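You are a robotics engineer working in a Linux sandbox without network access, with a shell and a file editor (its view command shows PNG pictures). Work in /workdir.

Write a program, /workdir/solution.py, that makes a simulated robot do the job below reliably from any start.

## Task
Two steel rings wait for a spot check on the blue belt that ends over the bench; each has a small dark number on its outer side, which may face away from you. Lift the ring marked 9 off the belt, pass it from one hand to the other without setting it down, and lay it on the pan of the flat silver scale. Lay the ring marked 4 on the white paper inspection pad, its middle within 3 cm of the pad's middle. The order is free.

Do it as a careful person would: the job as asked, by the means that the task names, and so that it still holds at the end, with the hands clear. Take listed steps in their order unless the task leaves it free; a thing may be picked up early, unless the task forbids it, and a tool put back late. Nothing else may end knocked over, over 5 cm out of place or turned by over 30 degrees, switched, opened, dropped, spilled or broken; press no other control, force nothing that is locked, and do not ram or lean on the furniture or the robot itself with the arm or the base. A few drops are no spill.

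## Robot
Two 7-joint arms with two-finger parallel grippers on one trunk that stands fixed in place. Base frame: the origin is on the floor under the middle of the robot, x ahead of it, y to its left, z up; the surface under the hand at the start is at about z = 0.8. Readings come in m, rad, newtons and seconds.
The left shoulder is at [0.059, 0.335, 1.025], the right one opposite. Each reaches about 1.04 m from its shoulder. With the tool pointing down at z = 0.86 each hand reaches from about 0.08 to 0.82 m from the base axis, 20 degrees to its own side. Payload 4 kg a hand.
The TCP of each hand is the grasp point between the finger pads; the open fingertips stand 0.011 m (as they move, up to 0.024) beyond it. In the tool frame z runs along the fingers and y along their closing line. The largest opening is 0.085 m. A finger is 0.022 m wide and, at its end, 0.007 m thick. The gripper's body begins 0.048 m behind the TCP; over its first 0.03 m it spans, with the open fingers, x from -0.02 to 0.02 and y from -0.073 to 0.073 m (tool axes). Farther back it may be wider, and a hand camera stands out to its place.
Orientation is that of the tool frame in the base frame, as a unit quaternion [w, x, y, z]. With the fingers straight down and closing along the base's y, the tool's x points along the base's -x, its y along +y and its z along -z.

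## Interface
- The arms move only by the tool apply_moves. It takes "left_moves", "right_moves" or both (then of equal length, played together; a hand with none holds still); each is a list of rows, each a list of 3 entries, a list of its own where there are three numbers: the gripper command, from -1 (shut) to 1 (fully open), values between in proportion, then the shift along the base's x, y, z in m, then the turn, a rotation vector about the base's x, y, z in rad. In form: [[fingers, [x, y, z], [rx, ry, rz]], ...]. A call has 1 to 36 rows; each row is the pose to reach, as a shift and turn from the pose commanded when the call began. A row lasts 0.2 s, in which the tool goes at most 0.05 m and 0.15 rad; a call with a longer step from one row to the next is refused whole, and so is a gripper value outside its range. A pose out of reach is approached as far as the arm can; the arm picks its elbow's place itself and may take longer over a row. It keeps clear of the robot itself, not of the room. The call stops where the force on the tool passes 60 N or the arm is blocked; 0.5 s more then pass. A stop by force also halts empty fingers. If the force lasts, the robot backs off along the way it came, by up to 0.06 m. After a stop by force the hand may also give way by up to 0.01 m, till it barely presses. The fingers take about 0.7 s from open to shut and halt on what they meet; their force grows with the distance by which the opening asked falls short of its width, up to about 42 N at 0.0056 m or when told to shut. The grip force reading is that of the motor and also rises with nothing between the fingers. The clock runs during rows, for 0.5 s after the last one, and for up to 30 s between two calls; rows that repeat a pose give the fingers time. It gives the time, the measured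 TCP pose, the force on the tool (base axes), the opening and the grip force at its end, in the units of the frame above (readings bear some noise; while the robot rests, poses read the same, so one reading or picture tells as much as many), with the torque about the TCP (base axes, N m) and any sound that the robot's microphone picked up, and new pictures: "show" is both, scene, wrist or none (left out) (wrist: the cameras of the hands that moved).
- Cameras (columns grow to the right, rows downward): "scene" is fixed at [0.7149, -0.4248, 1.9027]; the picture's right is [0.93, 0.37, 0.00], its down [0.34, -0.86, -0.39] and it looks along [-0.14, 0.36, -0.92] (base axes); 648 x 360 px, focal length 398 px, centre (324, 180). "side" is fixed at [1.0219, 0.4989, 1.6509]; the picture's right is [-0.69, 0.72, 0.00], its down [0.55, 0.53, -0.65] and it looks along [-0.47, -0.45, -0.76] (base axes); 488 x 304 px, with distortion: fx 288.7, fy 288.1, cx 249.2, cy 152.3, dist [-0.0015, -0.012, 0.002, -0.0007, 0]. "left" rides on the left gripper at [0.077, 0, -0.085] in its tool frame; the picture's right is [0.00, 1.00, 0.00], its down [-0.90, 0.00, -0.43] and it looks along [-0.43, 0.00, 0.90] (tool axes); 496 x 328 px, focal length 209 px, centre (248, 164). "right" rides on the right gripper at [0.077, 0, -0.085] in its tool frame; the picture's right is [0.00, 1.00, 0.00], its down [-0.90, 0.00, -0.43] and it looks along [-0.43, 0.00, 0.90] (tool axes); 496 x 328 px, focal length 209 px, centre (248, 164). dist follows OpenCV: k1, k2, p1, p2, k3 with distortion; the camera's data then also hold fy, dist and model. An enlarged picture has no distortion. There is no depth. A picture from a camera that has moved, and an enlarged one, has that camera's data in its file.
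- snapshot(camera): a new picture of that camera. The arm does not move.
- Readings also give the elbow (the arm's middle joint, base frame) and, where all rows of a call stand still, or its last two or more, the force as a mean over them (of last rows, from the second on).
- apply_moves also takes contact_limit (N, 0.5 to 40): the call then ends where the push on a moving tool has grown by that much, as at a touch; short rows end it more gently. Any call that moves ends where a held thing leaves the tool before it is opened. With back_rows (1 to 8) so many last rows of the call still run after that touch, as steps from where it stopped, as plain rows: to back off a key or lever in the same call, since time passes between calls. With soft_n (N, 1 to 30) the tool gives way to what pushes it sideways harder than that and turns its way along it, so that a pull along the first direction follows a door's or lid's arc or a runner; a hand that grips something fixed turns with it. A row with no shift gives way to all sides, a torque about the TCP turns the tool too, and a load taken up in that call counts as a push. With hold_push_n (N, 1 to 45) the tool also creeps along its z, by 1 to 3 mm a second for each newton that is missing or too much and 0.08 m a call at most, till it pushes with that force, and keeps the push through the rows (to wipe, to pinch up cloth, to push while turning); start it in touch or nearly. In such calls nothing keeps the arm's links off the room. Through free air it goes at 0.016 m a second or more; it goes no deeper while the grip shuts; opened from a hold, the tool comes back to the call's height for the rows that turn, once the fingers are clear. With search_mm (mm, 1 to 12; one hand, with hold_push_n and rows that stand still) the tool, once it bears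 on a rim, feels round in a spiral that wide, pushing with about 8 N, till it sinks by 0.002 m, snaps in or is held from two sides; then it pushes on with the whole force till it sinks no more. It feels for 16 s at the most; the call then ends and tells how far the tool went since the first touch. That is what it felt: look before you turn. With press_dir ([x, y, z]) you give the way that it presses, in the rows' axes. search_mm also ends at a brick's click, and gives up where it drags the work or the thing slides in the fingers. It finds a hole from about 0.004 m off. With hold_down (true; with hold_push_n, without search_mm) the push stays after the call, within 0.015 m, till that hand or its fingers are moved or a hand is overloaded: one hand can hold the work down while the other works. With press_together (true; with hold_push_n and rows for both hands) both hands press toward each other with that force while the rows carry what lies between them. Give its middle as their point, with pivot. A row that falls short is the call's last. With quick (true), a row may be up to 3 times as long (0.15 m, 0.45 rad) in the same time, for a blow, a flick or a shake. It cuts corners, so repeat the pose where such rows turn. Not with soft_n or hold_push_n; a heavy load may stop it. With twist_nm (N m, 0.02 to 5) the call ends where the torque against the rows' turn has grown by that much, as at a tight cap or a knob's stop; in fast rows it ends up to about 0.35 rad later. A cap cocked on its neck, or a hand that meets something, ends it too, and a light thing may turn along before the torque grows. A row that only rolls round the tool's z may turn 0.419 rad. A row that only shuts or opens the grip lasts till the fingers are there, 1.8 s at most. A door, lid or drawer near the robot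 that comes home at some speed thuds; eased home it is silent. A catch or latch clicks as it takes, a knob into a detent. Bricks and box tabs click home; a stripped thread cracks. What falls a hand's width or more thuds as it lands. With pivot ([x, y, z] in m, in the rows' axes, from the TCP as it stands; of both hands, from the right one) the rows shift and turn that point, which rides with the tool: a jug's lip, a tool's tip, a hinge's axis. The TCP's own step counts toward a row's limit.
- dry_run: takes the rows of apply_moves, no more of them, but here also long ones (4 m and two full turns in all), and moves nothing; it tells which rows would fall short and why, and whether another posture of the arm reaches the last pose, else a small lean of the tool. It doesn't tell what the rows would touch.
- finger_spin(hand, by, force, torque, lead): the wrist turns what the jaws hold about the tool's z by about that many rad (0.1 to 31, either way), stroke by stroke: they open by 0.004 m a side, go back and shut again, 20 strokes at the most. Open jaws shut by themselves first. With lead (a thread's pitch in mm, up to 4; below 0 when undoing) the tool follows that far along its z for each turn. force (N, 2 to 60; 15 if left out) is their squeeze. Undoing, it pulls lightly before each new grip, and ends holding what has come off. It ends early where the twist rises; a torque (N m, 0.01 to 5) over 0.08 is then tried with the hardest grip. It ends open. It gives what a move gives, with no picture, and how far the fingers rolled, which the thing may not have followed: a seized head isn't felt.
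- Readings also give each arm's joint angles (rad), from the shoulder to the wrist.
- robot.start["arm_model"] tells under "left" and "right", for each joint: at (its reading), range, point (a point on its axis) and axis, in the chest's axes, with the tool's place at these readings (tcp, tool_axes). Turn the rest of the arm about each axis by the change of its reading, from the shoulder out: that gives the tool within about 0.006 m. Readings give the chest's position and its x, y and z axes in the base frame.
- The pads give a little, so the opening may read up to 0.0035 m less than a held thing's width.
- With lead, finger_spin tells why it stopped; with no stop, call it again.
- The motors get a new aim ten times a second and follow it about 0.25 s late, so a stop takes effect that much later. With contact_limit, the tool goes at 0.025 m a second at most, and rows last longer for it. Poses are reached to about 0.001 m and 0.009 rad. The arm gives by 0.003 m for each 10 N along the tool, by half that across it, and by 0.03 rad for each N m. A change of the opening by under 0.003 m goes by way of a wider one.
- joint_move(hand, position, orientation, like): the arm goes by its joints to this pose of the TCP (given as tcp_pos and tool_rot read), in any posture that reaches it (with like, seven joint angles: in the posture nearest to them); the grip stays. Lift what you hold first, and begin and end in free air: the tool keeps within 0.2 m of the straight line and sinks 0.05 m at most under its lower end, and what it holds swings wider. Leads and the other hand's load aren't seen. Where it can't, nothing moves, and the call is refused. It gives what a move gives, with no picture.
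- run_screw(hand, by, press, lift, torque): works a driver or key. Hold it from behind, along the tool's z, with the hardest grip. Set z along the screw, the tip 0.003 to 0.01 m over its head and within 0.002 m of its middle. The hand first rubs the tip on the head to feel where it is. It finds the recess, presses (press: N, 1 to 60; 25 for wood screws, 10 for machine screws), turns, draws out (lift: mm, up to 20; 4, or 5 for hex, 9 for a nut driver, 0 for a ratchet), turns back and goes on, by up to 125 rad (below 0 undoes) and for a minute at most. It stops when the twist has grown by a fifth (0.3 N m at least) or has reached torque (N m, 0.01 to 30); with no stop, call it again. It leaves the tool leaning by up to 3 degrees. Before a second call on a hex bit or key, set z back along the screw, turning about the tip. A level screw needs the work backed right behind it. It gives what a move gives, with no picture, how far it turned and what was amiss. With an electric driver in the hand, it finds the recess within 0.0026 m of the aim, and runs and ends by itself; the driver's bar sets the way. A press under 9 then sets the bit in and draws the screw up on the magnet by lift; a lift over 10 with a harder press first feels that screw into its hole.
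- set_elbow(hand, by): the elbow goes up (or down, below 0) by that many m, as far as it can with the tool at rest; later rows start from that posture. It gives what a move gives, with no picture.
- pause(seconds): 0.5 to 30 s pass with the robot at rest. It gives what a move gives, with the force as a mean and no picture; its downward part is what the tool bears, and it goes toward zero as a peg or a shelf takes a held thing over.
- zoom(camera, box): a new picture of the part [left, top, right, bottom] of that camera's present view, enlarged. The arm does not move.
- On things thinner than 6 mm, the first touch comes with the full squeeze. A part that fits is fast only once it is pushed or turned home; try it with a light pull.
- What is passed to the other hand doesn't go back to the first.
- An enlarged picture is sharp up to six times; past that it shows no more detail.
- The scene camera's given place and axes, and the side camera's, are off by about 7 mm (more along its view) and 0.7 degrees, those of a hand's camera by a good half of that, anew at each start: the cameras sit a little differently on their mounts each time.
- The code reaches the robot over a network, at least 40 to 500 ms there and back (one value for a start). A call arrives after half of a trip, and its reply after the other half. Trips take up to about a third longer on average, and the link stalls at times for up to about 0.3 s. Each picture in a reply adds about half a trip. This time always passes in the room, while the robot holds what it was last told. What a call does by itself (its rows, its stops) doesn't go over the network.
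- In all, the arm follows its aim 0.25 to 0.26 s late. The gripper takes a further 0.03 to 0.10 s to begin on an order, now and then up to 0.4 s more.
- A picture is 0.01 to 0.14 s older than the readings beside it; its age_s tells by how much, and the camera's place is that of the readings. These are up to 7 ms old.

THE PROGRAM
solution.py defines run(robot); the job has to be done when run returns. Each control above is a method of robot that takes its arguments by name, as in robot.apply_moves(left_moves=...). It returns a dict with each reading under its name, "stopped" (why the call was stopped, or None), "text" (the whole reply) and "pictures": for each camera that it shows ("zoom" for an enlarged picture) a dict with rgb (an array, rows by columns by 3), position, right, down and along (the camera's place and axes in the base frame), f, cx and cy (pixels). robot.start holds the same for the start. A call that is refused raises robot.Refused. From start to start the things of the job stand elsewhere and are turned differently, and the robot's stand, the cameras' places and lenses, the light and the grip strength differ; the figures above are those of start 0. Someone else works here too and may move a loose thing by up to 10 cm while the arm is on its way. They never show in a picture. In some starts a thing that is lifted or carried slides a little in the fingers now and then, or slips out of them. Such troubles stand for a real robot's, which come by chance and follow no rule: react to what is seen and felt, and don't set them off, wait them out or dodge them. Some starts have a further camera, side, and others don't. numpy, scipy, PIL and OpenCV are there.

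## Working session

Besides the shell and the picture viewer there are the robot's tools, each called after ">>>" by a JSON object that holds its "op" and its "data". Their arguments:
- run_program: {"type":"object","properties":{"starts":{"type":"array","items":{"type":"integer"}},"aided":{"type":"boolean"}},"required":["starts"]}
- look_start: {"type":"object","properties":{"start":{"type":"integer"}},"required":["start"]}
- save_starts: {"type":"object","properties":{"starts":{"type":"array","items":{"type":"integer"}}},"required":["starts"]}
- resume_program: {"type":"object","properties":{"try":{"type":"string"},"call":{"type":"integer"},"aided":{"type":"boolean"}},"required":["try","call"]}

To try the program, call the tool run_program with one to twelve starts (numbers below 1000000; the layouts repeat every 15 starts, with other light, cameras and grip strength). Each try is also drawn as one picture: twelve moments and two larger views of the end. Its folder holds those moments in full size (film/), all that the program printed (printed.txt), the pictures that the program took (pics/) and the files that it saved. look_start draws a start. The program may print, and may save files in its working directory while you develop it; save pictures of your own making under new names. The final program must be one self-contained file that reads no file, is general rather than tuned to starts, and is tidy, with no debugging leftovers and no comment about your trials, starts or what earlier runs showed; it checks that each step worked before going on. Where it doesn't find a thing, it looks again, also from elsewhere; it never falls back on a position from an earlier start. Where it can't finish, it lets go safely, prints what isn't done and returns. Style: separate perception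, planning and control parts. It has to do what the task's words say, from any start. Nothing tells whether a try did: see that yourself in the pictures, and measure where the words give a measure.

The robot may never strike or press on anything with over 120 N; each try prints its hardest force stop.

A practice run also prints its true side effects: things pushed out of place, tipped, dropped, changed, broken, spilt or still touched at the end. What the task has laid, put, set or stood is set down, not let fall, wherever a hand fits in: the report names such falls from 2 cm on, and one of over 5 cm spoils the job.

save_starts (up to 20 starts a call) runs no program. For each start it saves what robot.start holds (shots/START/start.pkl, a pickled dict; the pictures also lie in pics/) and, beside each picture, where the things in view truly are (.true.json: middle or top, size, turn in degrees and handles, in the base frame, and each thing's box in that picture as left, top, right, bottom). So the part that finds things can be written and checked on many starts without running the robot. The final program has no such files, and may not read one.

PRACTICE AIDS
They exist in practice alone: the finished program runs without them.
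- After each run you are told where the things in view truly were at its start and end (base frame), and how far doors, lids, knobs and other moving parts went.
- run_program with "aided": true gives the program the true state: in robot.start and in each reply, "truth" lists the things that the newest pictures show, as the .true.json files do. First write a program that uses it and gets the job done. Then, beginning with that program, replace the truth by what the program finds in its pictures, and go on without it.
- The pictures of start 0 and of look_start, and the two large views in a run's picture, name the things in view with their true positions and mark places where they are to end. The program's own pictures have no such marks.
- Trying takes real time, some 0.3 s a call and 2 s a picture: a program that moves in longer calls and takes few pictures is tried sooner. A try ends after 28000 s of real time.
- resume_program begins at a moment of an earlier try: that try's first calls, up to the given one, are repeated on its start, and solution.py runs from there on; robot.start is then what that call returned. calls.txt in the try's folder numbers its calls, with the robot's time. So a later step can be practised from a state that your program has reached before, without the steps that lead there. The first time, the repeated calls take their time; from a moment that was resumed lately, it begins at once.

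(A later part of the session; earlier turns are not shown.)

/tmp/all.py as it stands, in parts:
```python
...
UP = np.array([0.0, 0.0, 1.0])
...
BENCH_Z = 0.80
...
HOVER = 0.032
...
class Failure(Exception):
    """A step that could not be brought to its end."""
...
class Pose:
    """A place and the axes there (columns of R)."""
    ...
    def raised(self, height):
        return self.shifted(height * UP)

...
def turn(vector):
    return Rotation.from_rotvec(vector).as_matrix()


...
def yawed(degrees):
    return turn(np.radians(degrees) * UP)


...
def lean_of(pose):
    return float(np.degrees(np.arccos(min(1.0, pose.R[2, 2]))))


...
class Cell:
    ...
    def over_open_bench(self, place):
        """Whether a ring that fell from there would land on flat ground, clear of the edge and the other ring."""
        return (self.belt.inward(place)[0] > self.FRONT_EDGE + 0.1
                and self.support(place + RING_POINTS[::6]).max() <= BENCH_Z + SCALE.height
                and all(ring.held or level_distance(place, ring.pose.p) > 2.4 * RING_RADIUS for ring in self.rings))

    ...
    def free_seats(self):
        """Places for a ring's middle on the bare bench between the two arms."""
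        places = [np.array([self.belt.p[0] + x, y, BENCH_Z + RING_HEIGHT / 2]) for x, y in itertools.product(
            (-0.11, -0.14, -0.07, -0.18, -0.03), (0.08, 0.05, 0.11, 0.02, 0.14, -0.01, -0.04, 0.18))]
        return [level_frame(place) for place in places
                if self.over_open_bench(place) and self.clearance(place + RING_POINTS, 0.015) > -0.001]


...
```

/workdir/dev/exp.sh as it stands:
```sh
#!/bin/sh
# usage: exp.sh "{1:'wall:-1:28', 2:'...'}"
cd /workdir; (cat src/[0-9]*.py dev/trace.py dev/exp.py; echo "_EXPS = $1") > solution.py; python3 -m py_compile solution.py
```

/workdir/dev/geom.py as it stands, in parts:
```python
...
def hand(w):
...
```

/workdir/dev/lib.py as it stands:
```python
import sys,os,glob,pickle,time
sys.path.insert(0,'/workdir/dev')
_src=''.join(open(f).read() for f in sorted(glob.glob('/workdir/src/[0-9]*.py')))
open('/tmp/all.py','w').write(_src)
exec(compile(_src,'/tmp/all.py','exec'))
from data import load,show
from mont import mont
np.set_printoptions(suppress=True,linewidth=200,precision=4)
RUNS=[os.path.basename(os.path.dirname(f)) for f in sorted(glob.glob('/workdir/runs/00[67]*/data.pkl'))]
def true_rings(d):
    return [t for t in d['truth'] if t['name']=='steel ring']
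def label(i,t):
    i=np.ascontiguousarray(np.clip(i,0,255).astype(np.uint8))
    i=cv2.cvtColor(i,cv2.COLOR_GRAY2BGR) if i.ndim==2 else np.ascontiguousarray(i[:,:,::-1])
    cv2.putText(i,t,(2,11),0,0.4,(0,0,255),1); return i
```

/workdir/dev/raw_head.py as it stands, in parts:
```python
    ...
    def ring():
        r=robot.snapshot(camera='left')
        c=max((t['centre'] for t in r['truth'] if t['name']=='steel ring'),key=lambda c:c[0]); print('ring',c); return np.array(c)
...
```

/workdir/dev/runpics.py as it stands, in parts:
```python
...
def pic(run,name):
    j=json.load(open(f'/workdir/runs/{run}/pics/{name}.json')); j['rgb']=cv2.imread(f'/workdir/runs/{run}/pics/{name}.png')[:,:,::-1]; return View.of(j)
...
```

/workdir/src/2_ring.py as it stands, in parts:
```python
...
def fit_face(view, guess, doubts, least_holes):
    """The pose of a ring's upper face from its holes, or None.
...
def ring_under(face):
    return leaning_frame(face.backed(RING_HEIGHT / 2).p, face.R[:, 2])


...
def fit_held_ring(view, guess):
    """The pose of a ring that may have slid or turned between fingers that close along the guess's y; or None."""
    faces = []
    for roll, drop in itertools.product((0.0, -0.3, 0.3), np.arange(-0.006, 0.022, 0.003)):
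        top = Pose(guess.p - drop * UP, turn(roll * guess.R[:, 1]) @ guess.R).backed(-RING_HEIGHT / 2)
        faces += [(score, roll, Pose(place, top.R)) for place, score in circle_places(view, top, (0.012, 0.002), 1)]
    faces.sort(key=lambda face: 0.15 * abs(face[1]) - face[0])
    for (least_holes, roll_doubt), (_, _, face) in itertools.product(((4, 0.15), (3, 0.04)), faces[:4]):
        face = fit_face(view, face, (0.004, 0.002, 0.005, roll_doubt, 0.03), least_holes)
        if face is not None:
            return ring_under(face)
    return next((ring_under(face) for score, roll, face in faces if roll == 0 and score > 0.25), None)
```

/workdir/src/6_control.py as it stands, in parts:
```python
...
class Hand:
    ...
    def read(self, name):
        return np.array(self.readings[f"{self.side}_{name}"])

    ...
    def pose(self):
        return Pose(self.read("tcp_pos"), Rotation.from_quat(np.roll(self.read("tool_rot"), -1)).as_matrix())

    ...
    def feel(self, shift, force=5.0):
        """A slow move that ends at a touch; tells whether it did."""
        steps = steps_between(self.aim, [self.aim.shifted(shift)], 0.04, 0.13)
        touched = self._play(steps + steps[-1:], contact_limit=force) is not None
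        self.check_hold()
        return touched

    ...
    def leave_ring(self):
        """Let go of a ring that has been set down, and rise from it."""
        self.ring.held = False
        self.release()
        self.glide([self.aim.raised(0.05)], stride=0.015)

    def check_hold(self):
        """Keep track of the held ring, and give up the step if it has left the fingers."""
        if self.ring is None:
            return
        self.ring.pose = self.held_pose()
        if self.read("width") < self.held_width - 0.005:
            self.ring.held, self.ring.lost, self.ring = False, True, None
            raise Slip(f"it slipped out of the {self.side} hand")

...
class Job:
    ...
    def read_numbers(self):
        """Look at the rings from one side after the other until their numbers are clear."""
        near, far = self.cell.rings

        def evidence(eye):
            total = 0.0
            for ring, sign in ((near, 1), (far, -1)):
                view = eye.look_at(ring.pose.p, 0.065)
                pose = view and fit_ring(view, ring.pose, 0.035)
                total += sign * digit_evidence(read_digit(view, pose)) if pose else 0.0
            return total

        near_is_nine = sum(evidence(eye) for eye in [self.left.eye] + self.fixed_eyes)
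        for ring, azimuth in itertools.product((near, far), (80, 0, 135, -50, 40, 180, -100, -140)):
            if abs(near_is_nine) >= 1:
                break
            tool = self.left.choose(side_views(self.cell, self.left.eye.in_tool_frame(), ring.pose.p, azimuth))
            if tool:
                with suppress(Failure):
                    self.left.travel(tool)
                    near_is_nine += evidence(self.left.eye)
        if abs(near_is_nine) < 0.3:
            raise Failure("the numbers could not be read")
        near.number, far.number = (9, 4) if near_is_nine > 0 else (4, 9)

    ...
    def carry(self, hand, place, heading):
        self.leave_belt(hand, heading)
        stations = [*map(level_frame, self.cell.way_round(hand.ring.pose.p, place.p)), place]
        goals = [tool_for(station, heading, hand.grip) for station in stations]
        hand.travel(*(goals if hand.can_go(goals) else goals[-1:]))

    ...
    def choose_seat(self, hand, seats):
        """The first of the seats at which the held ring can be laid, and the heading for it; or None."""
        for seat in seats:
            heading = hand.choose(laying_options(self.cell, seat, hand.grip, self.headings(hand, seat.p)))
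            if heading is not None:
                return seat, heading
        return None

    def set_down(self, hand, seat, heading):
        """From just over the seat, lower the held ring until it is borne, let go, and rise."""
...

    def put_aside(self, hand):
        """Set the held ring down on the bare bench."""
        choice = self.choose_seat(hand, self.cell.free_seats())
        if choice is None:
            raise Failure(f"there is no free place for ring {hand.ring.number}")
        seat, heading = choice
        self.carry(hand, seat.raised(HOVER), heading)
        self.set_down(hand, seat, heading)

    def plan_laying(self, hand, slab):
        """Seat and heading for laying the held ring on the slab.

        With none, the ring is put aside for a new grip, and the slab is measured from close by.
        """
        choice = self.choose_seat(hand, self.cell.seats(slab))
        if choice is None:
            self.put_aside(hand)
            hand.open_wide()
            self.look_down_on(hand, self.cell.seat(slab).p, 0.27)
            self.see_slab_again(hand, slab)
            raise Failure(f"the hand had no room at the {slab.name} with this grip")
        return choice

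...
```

View /tmp/z.png

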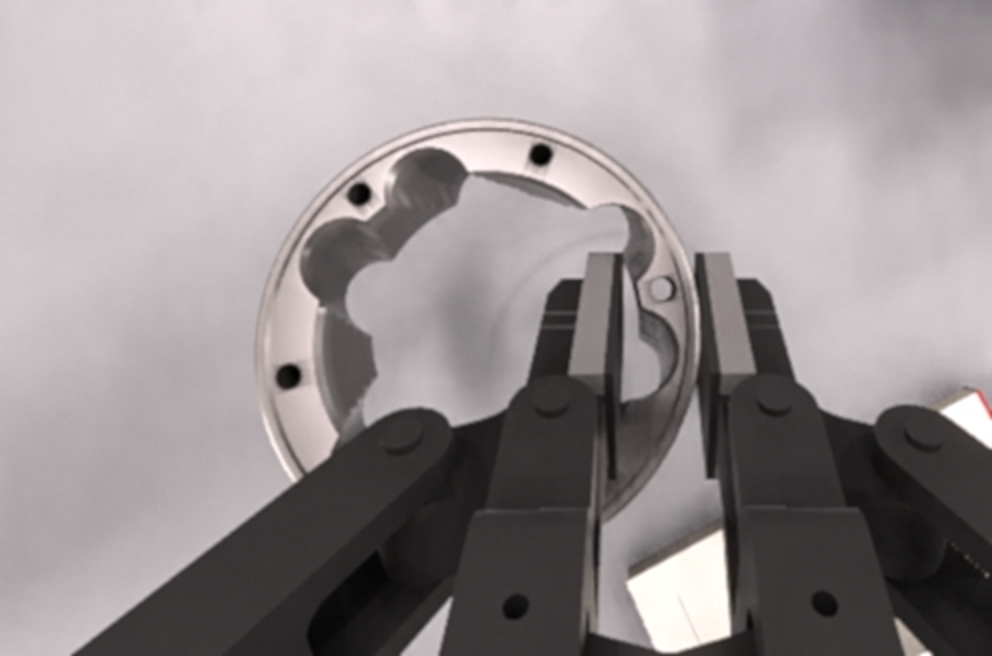

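```bash
cd /workdir && python3 - <<'E'
p='src/2_ring.py'; s=open(p).read()
old='''        face = fit_face(view, face, (0.004, 0.002, 0.005, roll_doubt, 0.03), least_holes)
        if face is not None:
            return ring_under(face)
'''
new='''        face = fit_face(view, face, (0.004, 0.002, 0.005, roll_doubt, 0.03), least_holes)
        # Between flat pads, the ring's axis stays square to the closing line.
        if face is not None and abs(face.R[:, 2] @ guess.R[:, 1]) < 0.09:
            return ring_under(face)
'''
assert old in s; open(p,'w').write(s.replace(old,new))

p='src/6_control.py'; s=open(p).read()
old=s[s.index("    def put_aside(self, hand):"):s.index("    def plan_laying")]
new='''    def put_aside(self, hand):
        """Set the held ring down on a free place on the bench, or else on open ground straight below."""
        choice = self.choose_seat(hand, self.cell.free_seats())
        if choice is not None:
            seat, heading = choice
            self.carry(hand, seat.raised(HOVER), heading)
            self.set_down(hand, seat, heading)
        elif self.cell.over_open_bench(hand.ring.pose.p):
            hand.lower_ring()
        else:
            raise Failure(f"there is no free place for ring {hand.ring.number}")

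'''
s=s.replace(old,new)
old='''                with suppress(Failure):
                    hand.feel((BENCH_Z - hand.ring.pose.p[2]) * UP)
                    hand.leave_ring()
'''
new='''                with suppress(Failure):
                    hand.lower_ring()
'''
assert old in s; s=s.replace(old,new)
s=s.replace('''    def check_hold(self):''','''    def lower_ring(self):
        """Set the held ring down on whatever is straight below."""
        self.feel((BENCH_Z - self.ring.pose.p[2]) * UP)
        self.leave_ring()

    def check_hold(self):''')
open(p,'w').write(s)
E
cd dev && cat > r3.py <<'E'
from runpics import *
import lib
v=pic('036_start3','119_zoom')
f0=lib.fit_face
def ff(*a):
    r=f0(*a); print('  ',a[3],a[1].p,round(lean_of(a[1]),1),None if r is None else (r.p,round(lean_of(r),1))); return r
lib.fit_face=ff
rng=np.random.default_rng(0)
for k in range(8):
    g=Pose(np.array([0.408,0.139,0.856])+rng.normal(0,0.0004,3)*(k>0),yawed(80)@turn(rng.normal(0,0.006,3)))
    r=fit_held_ring(v,g); print(k,r.p,lean_of(r))
E
python3 r3.py
```

```text
   4 [0.4086 0.1368 0.866 ] 0.2 None
   4 [0.4077 0.137  0.863 ] 0.2 None
   4 [0.4098 0.1376 0.869 ] 0.2 None
   4 [0.4085 0.1301 0.8459] 17.4 None
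   3 [0.4086 0.1368 0.866 ] 0.2 (array([0.408 , 0.1356, 0.8781]), 17.6)
   3 [0.4077 0.137  0.863 ] 0.2 (array([0.4089, 0.138 , 0.8666]), 0.2)
0 [0.4089 0.138  0.8536] 0.21001162796490233
   4 [0.4079 0.1364 0.8657] 0.5 None
   4 [0.4079 0.1364 0.8627] 0.5 None
   4 [0.4089 0.1305 0.8456] 17.4 None
   4 [0.41   0.137  0.8687] 0.5 None
   3 [0.4079 0.1364 0.8657] 0.5 (array([0.4084, 0.1354, 0.8803]), 19.3)
   3 [0.4079 0.1364 0.8627] 0.5 (array([0.4084, 0.1354, 0.8804]), 19.3)
   3 [0.4089 0.1305 0.8456] 17.4 None
   3 [0.41   0.137  0.8687] 0.5 (array([0.409 , 0.1379, 0.8672]), 0.6)
1 [0.4091 0.1379 0.8542] 0.6085478742160172
   4 [0.4086 0.1366 0.8655] 0.3 None
   4 [0.4076 0.1367 0.8625] 0.3 None
   4 [0.4086 0.1366 0.8685] 0.3 None
   4 [0.4083 0.1347 0.8649] 17.4 None
   3 [0.4086 0.1366 0.8655] 0.3 (array([0.4085, 0.1353, 0.8806]), 19.3)
   3 [0.4076 0.1367 0.8625] 0.3 (array([0.4084, 0.1354, 0.8804]), 19.3)
   3 [0.4086 0.1366 0.8685] 0.3 (array([0.4085, 0.1353, 0.8806]), 19.4)
   3 [0.4083 0.1347 0.8649] 17.4 (array([0.409 , 0.1378, 0.867 ]), 1.3)
2 [0.4091 0.1381 0.854 ] 1.2942800006876862
   4 [0.4087 0.1362 0.8659] 0.5 None
   4 [0.4077 0.1364 0.8629] 0.5 None
   4 [0.4099 0.137  0.8689] 0.5 None
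   4 [0.4087 0.1305 0.8458] 17.4 None
   3 [0.4087 0.1362 0.8659] 0.5 (array([0.4085, 0.1353, 0.8806]), 19.4)
   3 [0.4077 0.1364 0.8629] 0.5 (array([0.4089, 0.1381, 0.8664]), 0.6)
3 [0.4088 0.1381 0.8534] 0.6025713387850177
   4 [0.4089 0.1369 0.8657] 0.4 None
   4 [0.4079 0.137  0.8627] 0.4 None
   4 [0.4088 0.1302 0.8456] 17.3 None
   4 [0.4101 0.1377 0.8687] 0.4 None
   3 [0.4089 0.1369 0.8657] 0.4 (array([0.408 , 0.1356, 0.8781]), 17.6)
   3 [0.4079 0.137  0.8627] 0.4 (array([0.4089, 0.138 , 0.8668]), 0.1)
4 [0.409  0.138  0.8538] 0.1403655690596943
   4 [0.4083 0.1368 0.8659] 0.2 None
   4 [0.4083 0.1368 0.8629] 0.2 None
   4 [0.4094 0.1376 0.8689] 0.2 None
   4 [0.4081 0.1301 0.8459] 17.1 None
   3 [0.4083 0.1368 0.8659] 0.2 (array([0.4083, 0.1354, 0.8802]), 19.3)
   3 [0.4083 0.1368 0.8629] 0.2 (array([0.4083, 0.1354, 0.8802]), 19.3)
   3 [0.4094 0.1376 0.8689] 0.2 (array([0.409 , 0.138 , 0.8668]), 0.0)
5 [0.409  0.138  0.8538] 0.04564635564289386
   4 [0.4085 0.1367 0.8663] 0.7 None
   4 [0.4085 0.1367 0.8633] 0.7 None
   4 [0.4096 0.1375 0.8693] 0.7 None
   4 [0.4084 0.13   0.8462] 17.6 None
   3 [0.4085 0.1367 0.8663] 0.7 (array([0.4084, 0.1354, 0.8804]), 19.3)
   3 [0.4085 0.1367 0.8633] 0.7 (array([0.409 , 0.138 , 0.8664]), 0.6)
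6 [0.4088 0.1381 0.8534] 0.6305724729300923
   4 [0.408  0.1365 0.8631] 0.5 None
   4 [0.4092 0.1373 0.8661] 0.5 None
   4 [0.4103 0.1381 0.8691] 0.5 None
   4 [0.4091 0.1306 0.8461] 16.7 None
   3 [0.408  0.1365 0.8631] 0.5 (array([0.4083, 0.1354, 0.8802]), 19.3)
   3 [0.4092 0.1373 0.8661] 0.5 (array([0.409 , 0.138 , 0.8668]), 0.2)
7 [0.409  0.138  0.8538] 0.15384505963120076
```

```bash
cd /workdir
dev/exp.sh "{3:'drop:9:l:belt:-0.02:-0.15:0.02:-60', 7:'drop:9:l:belt:-0.068:0.0:0.012:-70', 8:'drop:9:r:belt:-0.075:-0.06:0.02:70', 9:'drop:9:l:belt:0.012:-0.135:0.035:-30', 10:'drop:9:r:belt:0.0:-0.42:0.0:70', 12:'drop:4:l:belt:-0.068:-0.03:0.015:-70'}" && echo built
```

```text
built
```

>>> {"op": "run_program", "data": {"starts": [3,7,8,9,10,12], "aided": true}}

```text
start 3: the program ran to its end; ended at 274 s after 163 calls; force stops 0; side effects: none; picture: runs/037_start3/film.png
truly, at the start (base frame, m): steel ring middle [0.834, 0.277, 0.893], turned 87.0 degrees; bench scale pan top [0.408, -0.32, 0.818], turned -90.0 degrees; steel ring middle [0.608, 0.289, 0.893], turned -14.0 degrees; inspection pad middle [0.493, 0.014, 0.804], turned -74.0 degrees; height gauge lever middle [0.648, -0.193, 0.938], turned to -0.0 degrees (shut 0.0, open 60.0); bench scale middle [0.39, -0.32, 0.809], turned -90.0 degrees; gauge platen middle [0.65, -0.15, 0.838], slid to -0.0 (shut 0.0, open 0.055); height gauge middle [0.67, -0.15, 0.905], turned -90.0 degrees; bench scale tare button middle [0.304, -0.375, 0.819], slid to -0.0 (shut 0.0, open 0.002); rubber stamp middle [0.67, -0.295, 0.839], turned -90.0 degrees; height gauge zero button middle [0.735, -0.105, 0.839], slid to -0.0 (shut 0.0, open 0.004); gauge start button middle [0.775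, -0.295, 0.864], slid to -0.0 (shut 0.0, open 0.004); tool drawer middle [0.403, -0.33, 0.687], slid to 0.0 (shut 0.0, open 0.36)
truly, at the end (base frame, m): steel ring middle [0.411, 0.141, 0.813], turned -41.0 degrees; bench scale pan top [0.408, -0.32, 0.818], turned -90.0 degrees; steel ring middle [0.493, 0.013, 0.822], turned -94.0 degrees; inspection pad middle [0.493, 0.014, 0.804], turned -74.0 degrees; bench scale middle [0.39, -0.32, 0.809], turned -90.0 degrees; bench scale tare button middle [0.304, -0.375, 0.819], slid to -0.0 (shut 0.0, open 0.002); height gauge lever middle [0.648, -0.193, 0.938], turned to -0.0 degrees (shut 0.0, open 60.0); rubber stamp middle [0.67, -0.295, 0.839], turned -90.0 degrees; nail brush middle [0.7, -0.41, 0.817], turned -88.0 degrees; air valve middle [0.592, -0.65, 0.86], turned to 0.0 degrees (shut 0.0, open 90.0); gauge platen middle [0.65, -0.15, 0.838], slid to -0.0 (shut 0.0, open 0.055); height gauge middle [0.67, -0.15, 0.905], turned -90.0 degrees; sponge middle [0.675, -0.535, 0.816]; mastering button middle [0.775, -0.35, 0.864], slid to -0.0 (shut 0.0, open 0.004); reset button middle [0.775, -0.405, 0.864], slid to -0.0 (shut 0.0, open 0.004)
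truly, parts that move: height gauge lever turns from 0 (shut) to 60 (open) degrees: -0 at the start, -0 to -0 on the way, -0 at the end; gauge platen slides from 0 (shut) to 55 (open) mm: -0 at the start, -0 to -0 on the way, -0 at the end; bench scale tare button slides from 0 (shut) to 2 (open) mm: -0 at the start, -0 to -0 on the way, -0 at the end; height gauge zero button slides from 0 (shut) to 4 (open) mm: -0 at the start, -0 to -0 on the way, -0 at the end; gauge start button slides from 0 (shut) to 4 (open) mm: -0 at the start, -0 to -0 on the way, -0 at the end; tool drawer slides from 0 (shut) to 360 (open) mm: 0 at the start, 0 to 0 on the way, 0 at the end; air valve turns from 0 (shut) to 90 (open) degrees: 0 at the start, 0 to 0 on the way, 0 at the end; mastering button slides from 0 (shut) to 4 (open) mm: -0 at the start, -0 to -0 on the way, -0 at the end
EXP drop:9:l:belt:-0.02:-0.15:0.02:-60
Ring 9: forced drop.
Ring 9: the right hand did not arrive: it fell short.
Ring 9: the ring did not come down on its place.
Ring 9: the ring did not come down on its place.
Ring 9: the ring did not come down on its place.
Ring 9: the ring did not come down on its place.
Ring 9: the ring did not come down on its place.
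Ring 9: the ring did not come down on its place.
Ring 9: the ring did not come down on its place.
Ring 9: the ring did not come down on its place.
Not done: ring 9 was not passed from hand to hand and laid on the scale.
Ring 4 was laid on the inspection pad.

start 7: the program ran to its end; ended at 207 s after 114 calls; force stops 0; side effects: none; picture: runs/037_start7/film.png
truly, at the start (base frame, m): steel ring middle [0.89, 0.327, 0.893], turned -27.0 degrees; bench scale pan top [0.408, -0.27, 0.818], turned -90.0 degrees; steel ring middle [0.614, 0.358, 0.893], turned 1.0 degrees; inspection pad middle [0.468, 0.114, 0.804], turned -147.0 degrees; height gauge lever middle [0.648, -0.143, 0.938], turned to -0.0 degrees (shut 0.0, open 60.0); gauge platen middle [0.65, -0.1, 0.838], slid to -0.0 (shut 0.0, open 0.055); height gauge middle [0.67, -0.1, 0.905], turned -90.0 degrees; bench scale middle [0.39, -0.27, 0.809], turned -90.0 degrees; height gauge zero button middle [0.735, -0.055, 0.839], slid to -0.0 (shut 0.0, open 0.004); rubber stamp middle [0.67, -0.245, 0.839], turned -90.0 degrees; bench scale tare button middle [0.304, -0.325, 0.819], slid to -0.0 (shut 0.0, open 0.002); gauge start button middle [0.775, -0.245, 0.864], slid to -0.0 (shut 0.0, open 0.004)
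truly, at the end (base frame, m): steel ring middle [0.406, -0.27, 0.831], turned -100.0 degrees; bench scale pan top [0.408, -0.27, 0.818], turned -90.0 degrees; steel ring middle [0.47, 0.116, 0.822], turned -79.0 degrees; inspection pad middle [0.468, 0.114, 0.804], turned -147.0 degrees; bench scale tare button middle [0.304, -0.325, 0.819], slid to -0.0 (shut 0.0, open 0.002); bench scale middle [0.39, -0.27, 0.809], turned -90.0 degrees; height gauge lever middle [0.648, -0.143, 0.938], turned to -0.0 degrees (shut 0.0, open 60.0); air valve middle [0.592, -0.6, 0.86], turned to 0.0 degrees (shut 0.0, open 90.0); rubber stamp middle [0.67, -0.245, 0.839], turned -90.0 degrees; nail brush middle [0.7, -0.36, 0.817], turned -88.0 degrees; sponge middle [0.675, -0.485, 0.816]; belt speed dial middle [0.775, -0.415, 0.87], turned to 60.0 degrees (shut 0.0, open 120.0); reset button middle [0.775, -0.355, 0.864], slid to -0.0 (shut 0.0, open 0.004)
truly, parts that move: height gauge lever turns from 0 (shut) to 60 (open) degrees: -0 at the start, -0 to -0 on the way, -0 at the end; gauge platen slides from 0 (shut) to 55 (open) mm: -0 at the start, -0 to -0 on the way, -0 at the end; height gauge zero button slides from 0 (shut) to 4 (open) mm: -0 at the start, -0 to -0 on the way, -0 at the end; bench scale tare button slides from 0 (shut) to 2 (open) mm: -0 at the start, -0 to -0 on the way, -0 at the end; gauge start button slides from 0 (shut) to 4 (open) mm: -0 at the start, -0 to -0 on the way, -0 at the end; air valve turns from 0 (shut) to 90 (open) degrees: 0 at the start, 0 to 0 on the way, 0 at the end; belt speed dial turns from 0 (shut) to 120 (open) degrees: 60 at the start, 60 to 60 on the way, 60 at the end; reset button slides from 0 (shut) to 4 (open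) mm: -0 at the start, -0 to -0 on the way, -0 at the end
EXP drop:9:l:belt:-0.068:0.0:0.012:-70
Ring 9: forced drop.
Ring 9 was passed from hand to hand and laid on the scale.
Ring 4 was laid on the inspection pad.

start 8: the program ran to its end; ended at 176 s after 112 calls; force stops 0; side effects: none; picture: runs/037_start8/film.png
truly, at the start (base frame, m): steel ring middle [0.872, 0.298, 0.893], turned 113.0 degrees; bench scale pan top [0.458, -0.32, 0.818], turned -90.0 degrees; steel ring middle [0.721, 0.265, 0.893], turned 2.0 degrees; inspection pad middle [0.426, 0.101, 0.804], turned 85.0 degrees; height gauge lever middle [0.698, -0.193, 0.938], turned to -0.0 degrees (shut 0.0, open 60.0); bench scale middle [0.44, -0.32, 0.809], turned -90.0 degrees; gauge platen middle [0.7, -0.15, 0.838], slid to -0.0 (shut 0.0, open 0.055); height gauge middle [0.72, -0.15, 0.905], turned -90.0 degrees; bench scale tare button middle [0.354, -0.375, 0.819], slid to -0.0 (shut 0.0, open 0.002); rubber stamp middle [0.72, -0.295, 0.839], turned -90.0 degrees; height gauge zero button middle [0.785, -0.105, 0.839], slid to -0.0 (shut 0.0, open 0.004)
truly, at the end (base frame, m): steel ring middle [0.461, -0.326, 0.831], turned 75.0 degrees; bench scale pan top [0.458, -0.32, 0.818], turned -90.0 degrees; steel ring middle [0.429, 0.104, 0.822], turned -78.0 degrees; inspection pad middle [0.426, 0.101, 0.804], turned 85.0 degrees; bench scale tare button middle [0.354, -0.375, 0.819], slid to -0.0 (shut 0.0, open 0.002); bench scale middle [0.44, -0.32, 0.809], turned -90.0 degrees; height gauge lever middle [0.698, -0.193, 0.938], turned to -0.0 degrees (shut 0.0, open 60.0); rubber stamp middle [0.72, -0.295, 0.839], turned -90.0 degrees
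truly, parts that move: height gauge lever turns from 0 (shut) to 60 (open) degrees: -0 at the start, -0 to -0 on the way, -0 at the end; gauge platen slides from 0 (shut) to 55 (open) mm: -0 at the start, -0 to -0 on the way, -0 at the end; bench scale tare button slides from 0 (shut) to 2 (open) mm: -0 at the start, -0 to -0 on the way, -0 at the end; height gauge zero button slides from 0 (shut) to 4 (open) mm: -0 at the start, -0 to -0 on the way, -0 at the end; ramp roller turns from 0 (shut) to 360 (open) degrees: 0 at the start, 0 to 0 on the way, 0 at the end; ramp roller turns from 0 (shut) to 360 (open) degrees: 0 at the start, 0 to 0 on the way, 0 at the end; ramp roller turns from 0 (shut) to 360 (open) degrees: 0 at the start, 0 to 0 on the way, 0 at the end; ramp roller turns from 0 (shut) to 360 (open) degrees: 0 at the start, 0 to 0 on the way, 0 at the end
EXP drop:9:r:belt:-0.075:-0.06:0.02:70
Ring 9: forced drop.
Ring 9 was passed from hand to hand and laid on the scale.
Ring 4 was laid on the inspection pad.

start 9: the program ran to its end; ended at 151 s after 91 calls; force stops 0; side effects: none; picture: runs/037_start9/film.png
truly, at the start (base frame, m): steel ring middle [1.018, 0.356, 0.893], turned -127.0 degrees; bench scale pan top [0.408, -0.27, 0.818], turned -90.0 degrees; steel ring middle [0.846, 0.338, 0.893], turned -99.0 degrees; inspection pad middle [0.366, -0.018, 0.804], turned 34.0 degrees; height gauge lever middle [0.648, -0.143, 0.938], turned to -0.0 degrees (shut 0.0, open 60.0); gauge platen middle [0.65, -0.1, 0.838], slid to -0.0 (shut 0.0, open 0.055); height gauge middle [0.67, -0.1, 0.905], turned -90.0 degrees; bench scale middle [0.39, -0.27, 0.809], turned -90.0 degrees; rubber stamp middle [0.67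, -0.245, 0.839], turned -90.0 degrees; height gauge zero button middle [0.735, -0.055, 0.839], slid to -0.0 (shut 0.0, open 0.004); bench scale tare button middle [0.304, -0.325, 0.819], slid to -0.0 (shut 0.0, open 0.002); gauge start button middle [0.775, -0.245, 0.864], slid to -0.0 (shut 0.0, open 0.004); tool drawer middle [0.403, -0.28, 0.687], slid to 0.0 (shut 0.0, open 0.36); mastering button middle [0.775, -0.3, 0.864], slid to -0.0 (shut 0.0, open 0.004); nail brush middle [0.7, -0.36, 0.817], turned -88.0 degrees
truly, at the end (base frame, m): steel ring middle [0.408, -0.275, 0.831], turned 175.0 degrees; bench scale pan top [0.408, -0.27, 0.818], turned -90.0 degrees; steel ring middle [0.368, -0.019, 0.822], turned -178.0 degrees; inspection pad middle [0.366, -0.018, 0.804], turned 34.0 degrees; bench scale tare button middle [0.304, -0.325, 0.819], slid to -0.0 (shut 0.0, open 0.002); bench scale middle [0.39, -0.27, 0.809], turned -90.0 degrees; height gauge lever middle [0.648, -0.143, 0.938], turned to -0.0 degrees (shut 0.0, open 60.0); air valve middle [0.592, -0.6, 0.86], turned to 0.0 degrees (shut 0.0, open 90.0); rubber stamp middle [0.67, -0.245, 0.839], turned -90.0 degrees; nail brush middle [0.7, -0.36, 0.817], turned -88.0 degrees; sponge middle [0.675, -0.485, 0.816]; belt speed dial middle [0.775, -0.415, 0.87], turned to 60.0 degrees (shut 0.0, open 120.0)
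truly, parts that move: height gauge lever turns from 0 (shut) to 60 (open) degrees: -0 at the start, -0 to -0 on the way, -0 at the end; gauge platen slides from 0 (shut) to 55 (open) mm: -0 at the start, -0 to -0 on the way, -0 at the end; height gauge zero button slides from 0 (shut) to 4 (open) mm: -0 at the start, -0 to -0 on the way, -0 at the end; bench scale tare button slides from 0 (shut) to 2 (open) mm: -0 at the start, -0 to -0 on the way, -0 at the end; gauge start button slides from 0 (shut) to 4 (open) mm: -0 at the start, -0 to -0 on the way, -0 at the end; tool drawer slides from 0 (shut) to 360 (open) mm: 0 at the start, 0 to 0 on the way, 0 at the end; mastering button slides from 0 (shut) to 4 (open) mm: -0 at the start, -0 to -0 on the way, -0 at the end; air valve turns from 0 (shut) to 90 (open) degrees: 0 at the start, 0 to 0 on the way, 0 at the end
EXP drop:9:l:belt:0.012:-0.135:0.035:-30
Ring 9: the left arm has no way to [0.53 0.21 0.92].
Ring 9 was passed from hand to hand and laid on the scale.
Ring 4 was laid on the inspection pad.

start 10: the program ran to its end; ended at 232 s after 139 calls; force stops 0; side effects: none; picture: runs/037_start10/film.png
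truly, at the start (base frame, m): steel ring middle [0.815, 0.298, 0.893], turned 152.0 degrees; bench scale pan top [0.408, -0.32, 0.818], turned -90.0 degrees; steel ring middle [0.655, 0.291, 0.893], turned -43.0 degrees; inspection pad middle [0.506, 0.045, 0.804], turned 25.0 degrees; height gauge lever middle [0.648, -0.193, 0.938], turned to -0.0 degrees (shut 0.0, open 60.0); gauge platen middle [0.65, -0.15, 0.838], slid to -0.0 (shut 0.0, open 0.055); height gauge middle [0.67, -0.15, 0.905], turned -90.0 degrees; bench scale middle [0.39, -0.32, 0.809], turned -90.0 degrees; height gauge zero button middle [0.735, -0.105, 0.839], slid to -0.0 (shut 0.0, open 0.004); rubber stamp middle [0.67, -0.295, 0.839], turned -90.0 degrees; bench scale tare button middle [0.304, -0.375, 0.819], slid to -0.0 (shut 0.0, open 0.002); gauge start button middle [0.775, -0.295, 0.864], slid to -0.0 (shut 0.0, open 0.004)
truly, at the end (base frame, m): steel ring middle [0.406, -0.325, 0.831], turned 116.0 degrees; bench scale pan top [0.408, -0.32, 0.818], turned -90.0 degrees; steel ring middle [0.506, 0.047, 0.822], turned -166.0 degrees; inspection pad middle [0.506, 0.045, 0.804], turned 25.0 degrees; bench scale middle [0.39, -0.32, 0.809], turned -90.0 degrees; bench scale tare button middle [0.304, -0.375, 0.819], slid to -0.0 (shut 0.0, open 0.002); height gauge lever middle [0.648, -0.193, 0.938], turned to -0.0 degrees (shut 0.0, open 60.0); rubber stamp middle [0.67, -0.295, 0.839], turned -90.0 degrees; nail brush middle [0.7, -0.41, 0.817], turned -88.0 degrees; gauge platen middle [0.65, -0.15, 0.838], slid to -0.0 (shut 0.0, open 0.055); height gauge middle [0.67, -0.15, 0.905], turned -90.0 degrees; sponge middle [0.675, -0.535, 0.816]
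truly, parts that move: height gauge lever turns from 0 (shut) to 60 (open) degrees: -0 at the start, -0 to -0 on the way, -0 at the end; gauge platen slides from 0 (shut) to 55 (open) mm: -0 at the start, -0 to -0 on the way, -0 at the end; height gauge zero button slides from 0 (shut) to 4 (open) mm: -0 at the start, -0 to -0 on the way, -0 at the end; bench scale tare button slides from 0 (shut) to 2 (open) mm: -0 at the start, -0 to -0 on the way, -0 at the end; gauge start button slides from 0 (shut) to 4 (open) mm: -0 at the start, -0 to -0 on the way, -0 at the end; mastering button slides from 0 (shut) to 4 (open) mm: -0 at the start, -0 to -0 on the way, -0 at the end; demagnetiser pulse button slides from 0 (shut) to 4 (open) mm: -0 at the start, -0 to -0 on the way, -0 at the end; demagnetiser switch turns from 0 (shut) to 60 (open) degrees: 0 at the start, 0 to 0 on the way, 0 at the end
EXP drop:9:r:belt:0.0:-0.42:0.0:70
Ring 4: it slipped out of the left hand.
Ring 4: it slipped out of the left hand.
Ring 9: forced drop.
Ring 9 was passed from hand to hand and laid on the scale.
Ring 4 was laid on the inspection pad.

start 12: the program ran to its end; ended at 318 s after 191 calls; force stops 0; side effects: none; picture: runs/037_start12/film.png
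truly, at the start (base frame, m): steel ring middle [0.985, 0.273, 0.893], turned -158.0 degrees; bench scale pan top [0.408, -0.32, 0.818], turned -90.0 degrees; steel ring middle [0.702, 0.315, 0.893], turned -105.0 degrees; inspection pad middle [0.5, -0.087, 0.804], turned 106.0 degrees; height gauge lever middle [0.648, -0.193, 0.938], turned to -0.0 degrees (shut 0.0, open 60.0); bench scale middle [0.39, -0.32, 0.809], turned -90.0 degrees; gauge platen middle [0.65, -0.15, 0.838], slid to -0.0 (shut 0.0, open 0.055); height gauge middle [0.67, -0.15, 0.905], turned -90.0 degrees; bench scale tare button middle [0.304, -0.375, 0.819], slid to -0.0 (shut 0.0, open 0.002)
truly, at the end (base frame, m): steel ring middle [0.409, -0.317, 0.831], turned 126.0 degrees; bench scale pan top [0.408, -0.32, 0.818], turned -90.0 degrees; steel ring middle [0.499, -0.086, 0.822], turned 176.0 degrees; inspection pad middle [0.5, -0.087, 0.804], turned 106.0 degrees; bench scale middle [0.39, -0.32, 0.809], turned -90.0 degrees; bench scale tare button middle [0.304, -0.375, 0.819], slid to -0.0 (shut 0.0, open 0.002); height gauge lever middle [0.648, -0.193, 0.938], turned to -0.0 degrees (shut 0.0, open 60.0); rubber stamp middle [0.67, -0.295, 0.839], turned -90.0 degrees; nail brush middle [0.7, -0.41, 0.817], turned -88.0 degrees; air valve middle [0.592, -0.65, 0.86], turned to 0.0 degrees (shut 0.0, open 90.0); gauge platen middle [0.65, -0.15, 0.838], slid to -0.0 (shut 0.0, open 0.055); height gauge middle [0.67, -0.15, 0.905], turned -90.0 degrees; sponge middle [0.675, -0.535, 0.816]
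truly, parts that move: height gauge lever turns from 0 (shut) to 60 (open) degrees: -0 at the start, -0 to -0 on the way, -0 at the end; gauge platen slides from 0 (shut) to 55 (open) mm: -0 at the start, -0 to -0 on the way, -0 at the end; bench scale tare button slides from 0 (shut) to 2 (open) mm: -0 at the start, -0 to -0 on the way, -0 at the end; air valve turns from 0 (shut) to 90 (open) degrees: 0 at the start, 0 to 0 on the way, 0 at the end; mastering button slides from 0 (shut) to 4 (open) mm: -0 at the start, -0 to -0 on the way, -0 at the end; ramp roller turns from 0 (shut) to 360 (open) degrees: 0 at the start, 0 to 0 on the way, 0 at the end; ramp roller turns from 0 (shut) to 360 (open) degrees: 0 at the start, 0 to 0 on the way, 0 at the end; ramp roller turns from 0 (shut) to 360 (open) degrees: 0 at the start, 0 to 0 on the way, 0 at the end
EXP drop:4:l:belt:-0.068:-0.03:0.015:-70
Ring 4: forced drop.
Ring 4: it slipped out of the left hand.
Ring 4: it slipped out of the left hand.
Ring 4: it slipped out of the left hand.
Ring 4: it slipped out of the left hand.
Ring 9: it slipped out of the left hand.
Ring 9 was passed from hand to hand and laid on the scale.
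Ring 4 was laid on the inspection pad.
```

```bash
cd /workdir && awk '/EXP drop at/{f=1} f' runs/037_start3/trace.txt | grep -v taking_grip | cut -c1-210 | sed -n 8,100p
```

```text
>> search_ring  left ring9@P[0.501 0.142 0.898]lean0.3h-0
  L t109.8 rows9  [0.493 0.184 0.964] h-80 t30 err [-1.2 -1.9 -1. ] q [-0.7  0.6 -1.   1.8 -0.   0.8  1.2] el1.38 w0.0851 F [0.9 0.2 0. ]  
    fit_ring  P[0.511 0.164 0.818]lean0.0h0 0.015 -> P[0.512 0.164 0.813]lean0.4h-0 (0.1s)
    choose_grip  left ring9@P[0.512 0.164 0.813]lean0.4h-0 -> [-20,P[-0.007 -0.033  0.018]lean146.0h0,[P[0.376 0.141 0.876]lean146.0h-80]] (9.4s)
  L t123.6 rows14  [0.505 0.166 0.942] h-20 t34 err [-0.3 -0.2  0.4] q [ 0.4  0.2  0.   2.2 -0.1  0.1  0.1] el1.44 w0.0851 F [-0.3  0.3  0.5]  
    fit_ring  P[0.512 0.164 0.813]lean0.4h-0 0.020 -> P[0.512 0.165 0.812]lean0.5h-0 (0.1s)
  L t125.6 rows3  [0.505 0.166 0.942] h-20 t34 err [-0.3 -0.2  0.6] q [ 0.4  0.2  0.   2.2 -0.1  0.1  0.1] el1.44 w0.0319 F [ 0.6 -0.1  0. ]  
  L t127.7 rows7  [0.494 0.135 0.862] h-20 t34 err [-0.1  0.9 -2. ] q [ 0.5  0.4  0.1  2.3 -0.1 -0.2 -0. ] el1.41 w0.0319 F [-0.6  0.2  0.1]  
  L t128.7 rows2  [0.494 0.135 0.862] h-20 t34 err [-0.2  0.8 -2.2] q [ 0.5  0.4  0.1  2.3 -0.1 -0.2 -0. ] el1.41 w0.0319 F [-0.2 -0.3  0.4]  
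  L t129.7 rows2  [0.494 0.136 0.86 ] h-20 t34 err [-1.5  0.4 -1.1] q [ 0.5  0.4  0.1  2.3 -0.1 -0.2 -0. ] el1.41 w0.0319 F [-0.5  0.   0. ]  
  L t130.7 rows2  [0.493 0.136 0.861] h-20 t34 err [-0.5 -0.1 -1.2] q [ 0.5  0.4  0.1  2.3 -0.1 -0.2 -0. ] el1.41 w0.0319 F [0.  0.5 0. ]  
  L t131.8 rows2  [0.494 0.135 0.861] h-20 t34 err [-0.3 -1.1 -1.1] q [ 0.5  0.4  0.1  2.3 -0.1 -0.2 -0. ] el1.40 w0.0319 F [-0.2  0.6  0. ]  
  L t133.9 rows2 feel [0.494 0.136 0.829] h-20 t34 err [-0.2 -0.6  1.7] q [ 0.5  0.5  0.1  2.3 -0.1 -0.3 -0. ] el1.39 w0.0319 F [0.1 0.6 0.3]  
  L t135.5 rows3  [0.494 0.136 0.829] h-20 t34 err [-0.3 -0.5  1.5] q [ 0.5  0.5  0.1  2.3 -0.1 -0.3 -0. ] el1.39 w0.0153 F [1.2 0.1 0.5]  
  L t137.3 rows6  [0.489 0.137 0.866] h-20 t34 err [-0.2  0.9  0.2] q [ 0.6  0.4  0.1  2.3 -0.1 -0.2 -0. ] el1.41 w0.0153 F [-0.2 -0.8 -4.2]  
>> hand_over  ring9@P[0.508 0.165 0.851]lean0.9h-0
>> carry  left P[0.41  0.14  0.858]lean0.0h0 -80.000
  L t142.2 rows18  [0.377 0.141 0.873] h-80 t34 err [-0.7 -0.7  0.3] q [-0.7  0.7 -1.1  2.3  0.2  0.3  1. ] el1.36 w0.0153 F [ 0.2 -0.6 -4.4]  
    fit_held_ring  P[0.411 0.141 0.858]lean0.3h-80 -> P[0.41  0.142 0.858]lean0.4h-0 (0.4s)
    GRIP left [ -5.6 -31.9  14.7] tilt34.2 roll0.6
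  R t144.7 rows3  [ 0.42 -0.37  1.14] h70 t28 err [-0.1  0.1 -0.1] q [-1.   0.1 -0.5  1.5 -0.4  1.5  1.7] el1.44 w0.0318 F [0.4 0.1 0.2]  
  R t149.8 rows22  [0.43  0.063 0.949] h80 t42 err [ 1.8 -0.9 -0.3] q [-0.   0.5 -0.8  2.  -0.6  0.3  1.3] el1.39 w0.0318 F [ 1.  -1.1  0.5]  
    fit_held_ring  P[0.41  0.142 0.858]lean0.4h-80 -> P[0.41  0.142 0.858]lean0.3h-0 (0.4s)
    GRIP left [ -5.6 -31.9  14.9] tilt34.2 roll0.6
  R t151.7 rows4  [0.434 0.089 0.919] h80 t42 err [-0.3 -0.3 -0.7] q [ 0.1  0.6 -0.7  1.9 -0.5  0.2  1.3] el1.37 w0.0318 F [-0.2 -0.3 -0.5]  
    fit_held_ring  P[0.41  0.142 0.858]lean0.2h-80 -> P[0.409 0.142 0.858]lean0.3h0 (0.3s)
    GRIP left [ -5.7 -31.8  15. ] tilt34.4 roll0.7
  R t153.4 rows3  [0.437 0.107 0.898] h80 t42 err [-0.7 -1.2  0. ] q [ 0.1  0.7 -0.7  1.9 -0.5  0.1  1.3] el1.35 w0.0318 F [ 0.1  0.2 -0.1]  
    fit_held_ring  P[0.409 0.142 0.858]lean0.3h-80 -> P[0.408 0.138 0.837]lean0.3h0 (0.2s)
    GRIP left [ -9.8 -29.9  36. ] tilt34.4 roll0.7
  R t155.0 rows3  [0.436 0.103 0.877] h80 t42 err [-0.5 -3.9 -6.6] q [ 0.1  0.8 -0.8  1.9 -0.5  0.1  1.4] el1.34 w0.0325 F [ 0.4  4.2 12.6]  
  R t156.0 rows2  [0.435 0.099 0.871] h80 t42 err [-0.3 -5.4 -7. ] q [ 0.1  0.8 -0.8  2.  -0.5  0.   1.4] el1.33 w0.0325 F [ 0.2  8.3 10.3] it fell short 
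>> back_off 
  R t157.3 rows3  [0.436 0.105 0.878] h80 t43 err [0.  0.  0.1] q [ 0.1  0.8 -0.8  2.  -0.5  0.   1.4] el1.33 w0.0325 F [-0.1  7.7 11.2]  
  R t159.1 rows6  [0.427 0.058 0.929] h80 t43 err [0.5 5.7 6.7] q [-0.1  0.6 -0.8  2.  -0.5  0.2  1.4] el1.37 w0.032 F [-0.8  0.   0. ] it fell short 
>> hand_over  ring9@P[0.405 0.134 0.832]lean1.4h0
>> carry  left P[0.41  0.14  0.858]lean0.0h0 -80.000
  L t160.9 rows4  [0.379 0.144 0.894] h-80 t34 err [-0.7 -0.4  1.7] q [-0.8  0.7 -1.2  2.3  0.1  0.3  1. ] el1.36 w0.0154 F [ 0.5  0.2 -4.2]  
    fit_held_ring  P[0.41  0.141 0.856]lean0.4h-80 -> P[0.41  0.141 0.853]lean0.4h0 (0.3s)
    GRIP left [ -8.8 -29.9  39. ] tilt34.4 roll0.7
>> put_aside  left
    choose_seat  left [P[0.41  0.14  0.813]lean0.0h0,P[0.41  0.18  0.813]lean0.0h0,P[0.38  0.11  0.813]lean0.0h0,P[0.38  0.02  0.813]lean0.0h0,P[0.38  0.14  0.813]lean0.0h0,P[ 0.38  -0.01   0.813]lean0.0h0,P[ 0
>> carry  left P[0.41  0.14  0.845]lean0.0h0 -80
  L t163.1 rows4  [0.379 0.143 0.884] h-80 t34 err [-0.1 -0.   1.3] q [-0.7  0.7 -1.1  2.3  0.1  0.3  1. ] el1.36 w0.0154 F [-0.4  0.1 -3.1]  
>> set_down  left P[0.41  0.14  0.813]lean0.0h0 -80
    fit_held_ring  P[0.41  0.14  0.844]lean0.4h-80 -> P[0.411 0.139 0.844]lean0.4h0 (0.2s)
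    GRIP left [ -9.8 -30.9  39. ] tilt34.4 roll0.7
  L t164.6 rows2  [0.378 0.144 0.877] h-80 t34 err [-0.7 -0.2  0.2] q [-0.7  0.7 -1.1  2.3  0.2  0.3  1. ] el1.35 w0.0154 F [-0.2  0.2 -3.6]  
  L t166.8 rows2 feel [0.378 0.144 0.842] h-80 t34 err [-1.2 -1.6  0. ] q [-0.7  0.7 -1.   2.3  0.2  0.2  1.1] el1.34 w0.0154 F [-0.1  0.2 -3.8]  
  L t168.2 rows4  [0.378 0.144 0.872] h-80 t34 err [-0.8 -0.3  0. ] q [-0.7  0.7 -1.1  2.3  0.2  0.3  1. ] el1.35 w0.0154 F [ 0.   0.3 -4.2]  
>> back_off 
  R t169.4 rows3  [0.427 0.052 0.922] h80 t42 err [ 0.  -0.2  0. ] q [-0.1  0.6 -0.8  2.  -0.5  0.2  1.4] el1.37 w0.032 F [-0.1 -0.2  0.1]  
  R t171.2 rows6  [0.419 0.006 0.974] h80 t42 err [-1.5 -0.4  0.6] q [-0.3  0.5 -0.9  2.  -0.5  0.4  1.4] el1.40 w0.032 F [-0.1 -0.3 -0.1]  
>> hand_over  ring9@P[0.411 0.141 0.833]lean0.3h0
>> carry  left P[0.41  0.14  0.858]lean0.0h0 -76.000
  L t173.1 rows5  [0.378 0.142 0.897] h-76 t34 err [-0.3 -0.7  0.5] q [-0.8  0.6 -1.2  2.3  0.1  0.3  1. ] el1.37 w0.0154 F [ 0.4 -0.7 -3.1]  
    fit_held_ring  P[0.41  0.141 0.857]lean0.1h-76 -> P[0.409 0.141 0.857]lean0.1h-0 (0.2s)
    GRIP left [ -8.8 -29.9  39. ] tilt34.4 roll0.7
>> put_aside  left
    choose_seat  left [P[0.41  0.14  0.813]lean0.0h0,P[0.41  0.18  0.813]lean0.0h0,P[0.38  0.11  0.813]lean0.0h0,P[0.38  0.02  0.813]lean0.0h0,P[0.38  0.14  0.813]lean0.0h0,P[ 0.38  -0.01   0.813]lean0.0h0,P[ 0
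>> carry  left P[0.41  0.14  0.845]lean0.0h0 -80
  L t175.3 rows4  [0.379 0.143 0.884] h-80 t34 err [-0.4 -1.1  0.9] q [-0.8  0.7 -1.1  2.3  0.2  0.3  1. ] el1.36 w0.0154 F [-0.4  0.1 -3.9]  
>> set_down  left P[0.41  0.14  0.813]lean0.0h0 -80
    fit_held_ring  P[0.41  0.141 0.844]lean0.2h-80 -> P[0.41  0.14  0.844]lean0.2h0 (0.2s)
    GRIP left [ -9.8 -29.9  39. ] tilt34.4 roll0.7
  L t176.7 rows2  [0.379 0.144 0.877] h-80 t34 err [ 1.  -0.8 -0.3] q [-0.7  0.7 -1.1  2.3  0.2  0.3  1. ] el1.35 w0.0154 F [-0.6  0.3 -2.9]  
  L t178.9 rows2 feel [0.379 0.144 0.842] h-80 t34 err [ 0.7 -0.  -1.3] q [-0.7  0.7 -1.   2.3  0.2  0.2  1.1] el1.34 w0.0154 F [-0.2  0.  -4. ]  
  L t180.3 rows4  [0.379 0.144 0.872] h-80 t34 err [ 0.6  0.7 -1.5] q [-0.7  0.7 -1.1  2.3  0.2  0.3  1. ] el1.35 w0.0143 F [ 0.  -0.1 -3.4]  
>> back_off 
  R t181.5 rows3  [0.419 0.006 0.974] h80 t42 err [-1.6 -0.4  0.8] q [-0.3  0.5 -0.9  2.  -0.5  0.4  1.4] el1.40 w0.032 F [-0.2 -0.7 -0.3]  
  R t183.3 rows6  [ 0.411 -0.04   1.026] h80 t42 err [-1.   0.   1.4] q [-0.5  0.3 -1.   2.  -0.6  0.6  1.4] el1.42 w0.032 F [0.4 0.2 0.2]  
>> hand_over  ring9@P[0.409 0.139 0.834]lean0.2h0
>> put_aside  left
    choose_seat  left [P[0.41  0.14  0.813]lean0.0h0,P[0.41  0.18  0.813]lean0.0h0,P[0.38  0.11  0.813]lean0.0h0,P[0.38  0.02  0.813]lean0.0h0,P[0.38  0.14  0.813]lean0.0h0,P[ 0.38  -0.01   0.813]lean0.0h0,P[ 0
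>> carry  left P[0.41  0.14  0.845]lean0.0h0 -100
  L t185.7 rows7  [0.382 0.155 0.884] h260 t34 err [-0.2 -0.3 -1.2] q [-0.8  0.8 -1.2  2.1  0.3  0.6  1.3] el1.31 w0.0143 F [-0.8  0.2 -4.2]  
  L t188.5 call0.07460165672356855  [0.382 0.155 0.884] h260 t34 err [-0.2 -0.2 -1.1] q [-0.6  0.7 -0.9  2.1 -0.2  0.6  1.7] el1.36 w0.0143 F [-0.2 -0.2 -4.3]  
>> set_down  left P[0.41  0.14  0.813]lean0.0h0 -100
    fit_held_ring  P[0.41  0.14  0.846]lean0.3h-100 -> P[0.409 0.144 0.843]lean0.3h0 (0.2s)
    GRIP left [ -6.8 -27.9  42. ] tilt34.4 roll0.7
  L t189.9 rows2  [0.384 0.152 0.88 ] h260 t34 err [ 0.   0.4 -1.3] q [-0.6  0.7 -0.9  2.1 -0.2  0.6  1.7] el1.36 w0.0143 F [ 0.3 -0.2 -4.1]  
  L t192.1 rows2 feel [0.384 0.152 0.845] h260 t34 err [0.7 1.7 1.4] q [-0.6  0.7 -0.8  2.1 -0.1  0.5  1.7] el1.34 w0.0143 F [-0.4  0.1 -3.6]  
  L t193.5 rows4  [0.384 0.152 0.875] h260 t34 err [-0.3  1.6  0.5] q [-0.6  0.7 -0.9  2.1 -0.2  0.6  1.7] el1.36 w0.0143 F [-0.1 -0.5 -3.5]  
>> back_off 
>> hand_over  ring9@P[0.41  0.139 0.832]lean0.1h0
>> put_aside  left
    choose_seat  left [P[0.41  0.14  0.813]lean0.0h0,P[0.41  0.18  0.813]lean0.0h0,P[0.38  0.11  0.813]lean0.0h0,P[0.38  0.02  0.813]lean0.0h0,P[0.38  0.14  0.813]lean0.0h0,P[ 0.38  -0.01   0.813]lean0.0h0,P[ 0
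>> carry  left P[0.41  0.14  0.845]lean0.0h0 -80
  L t196.1 rows7  [0.381 0.142 0.887] h-80 t34 err [-0.4 -1.6 -0.2] q [-0.7  0.6 -1.   2.3 -0.3  0.3  1.5] el1.38 w0.0143 F [ 0.3 -0.8 -4.4]  
>> set_down  left P[0.41  0.14  0.813]lean0.0h0 -80
    fit_held_ring  P[0.41  0.141 0.845]lean0.5h-80 -> P[0.41  0.141 0.848]lean0.5h-0 (0.3s)
    GRIP left [ -7.8 -27.9  39. ] tilt34.4 roll0.7
  L t197.6 rows2  [0.381 0.143 0.877] h-80 t34 err [ 0.  -1.4  0.6] q [-0.7  0.6 -0.9  2.3 -0.3  0.3  1.6] el1.37 w0.0143 F [ 1.7  0.3 -4.1]  
```

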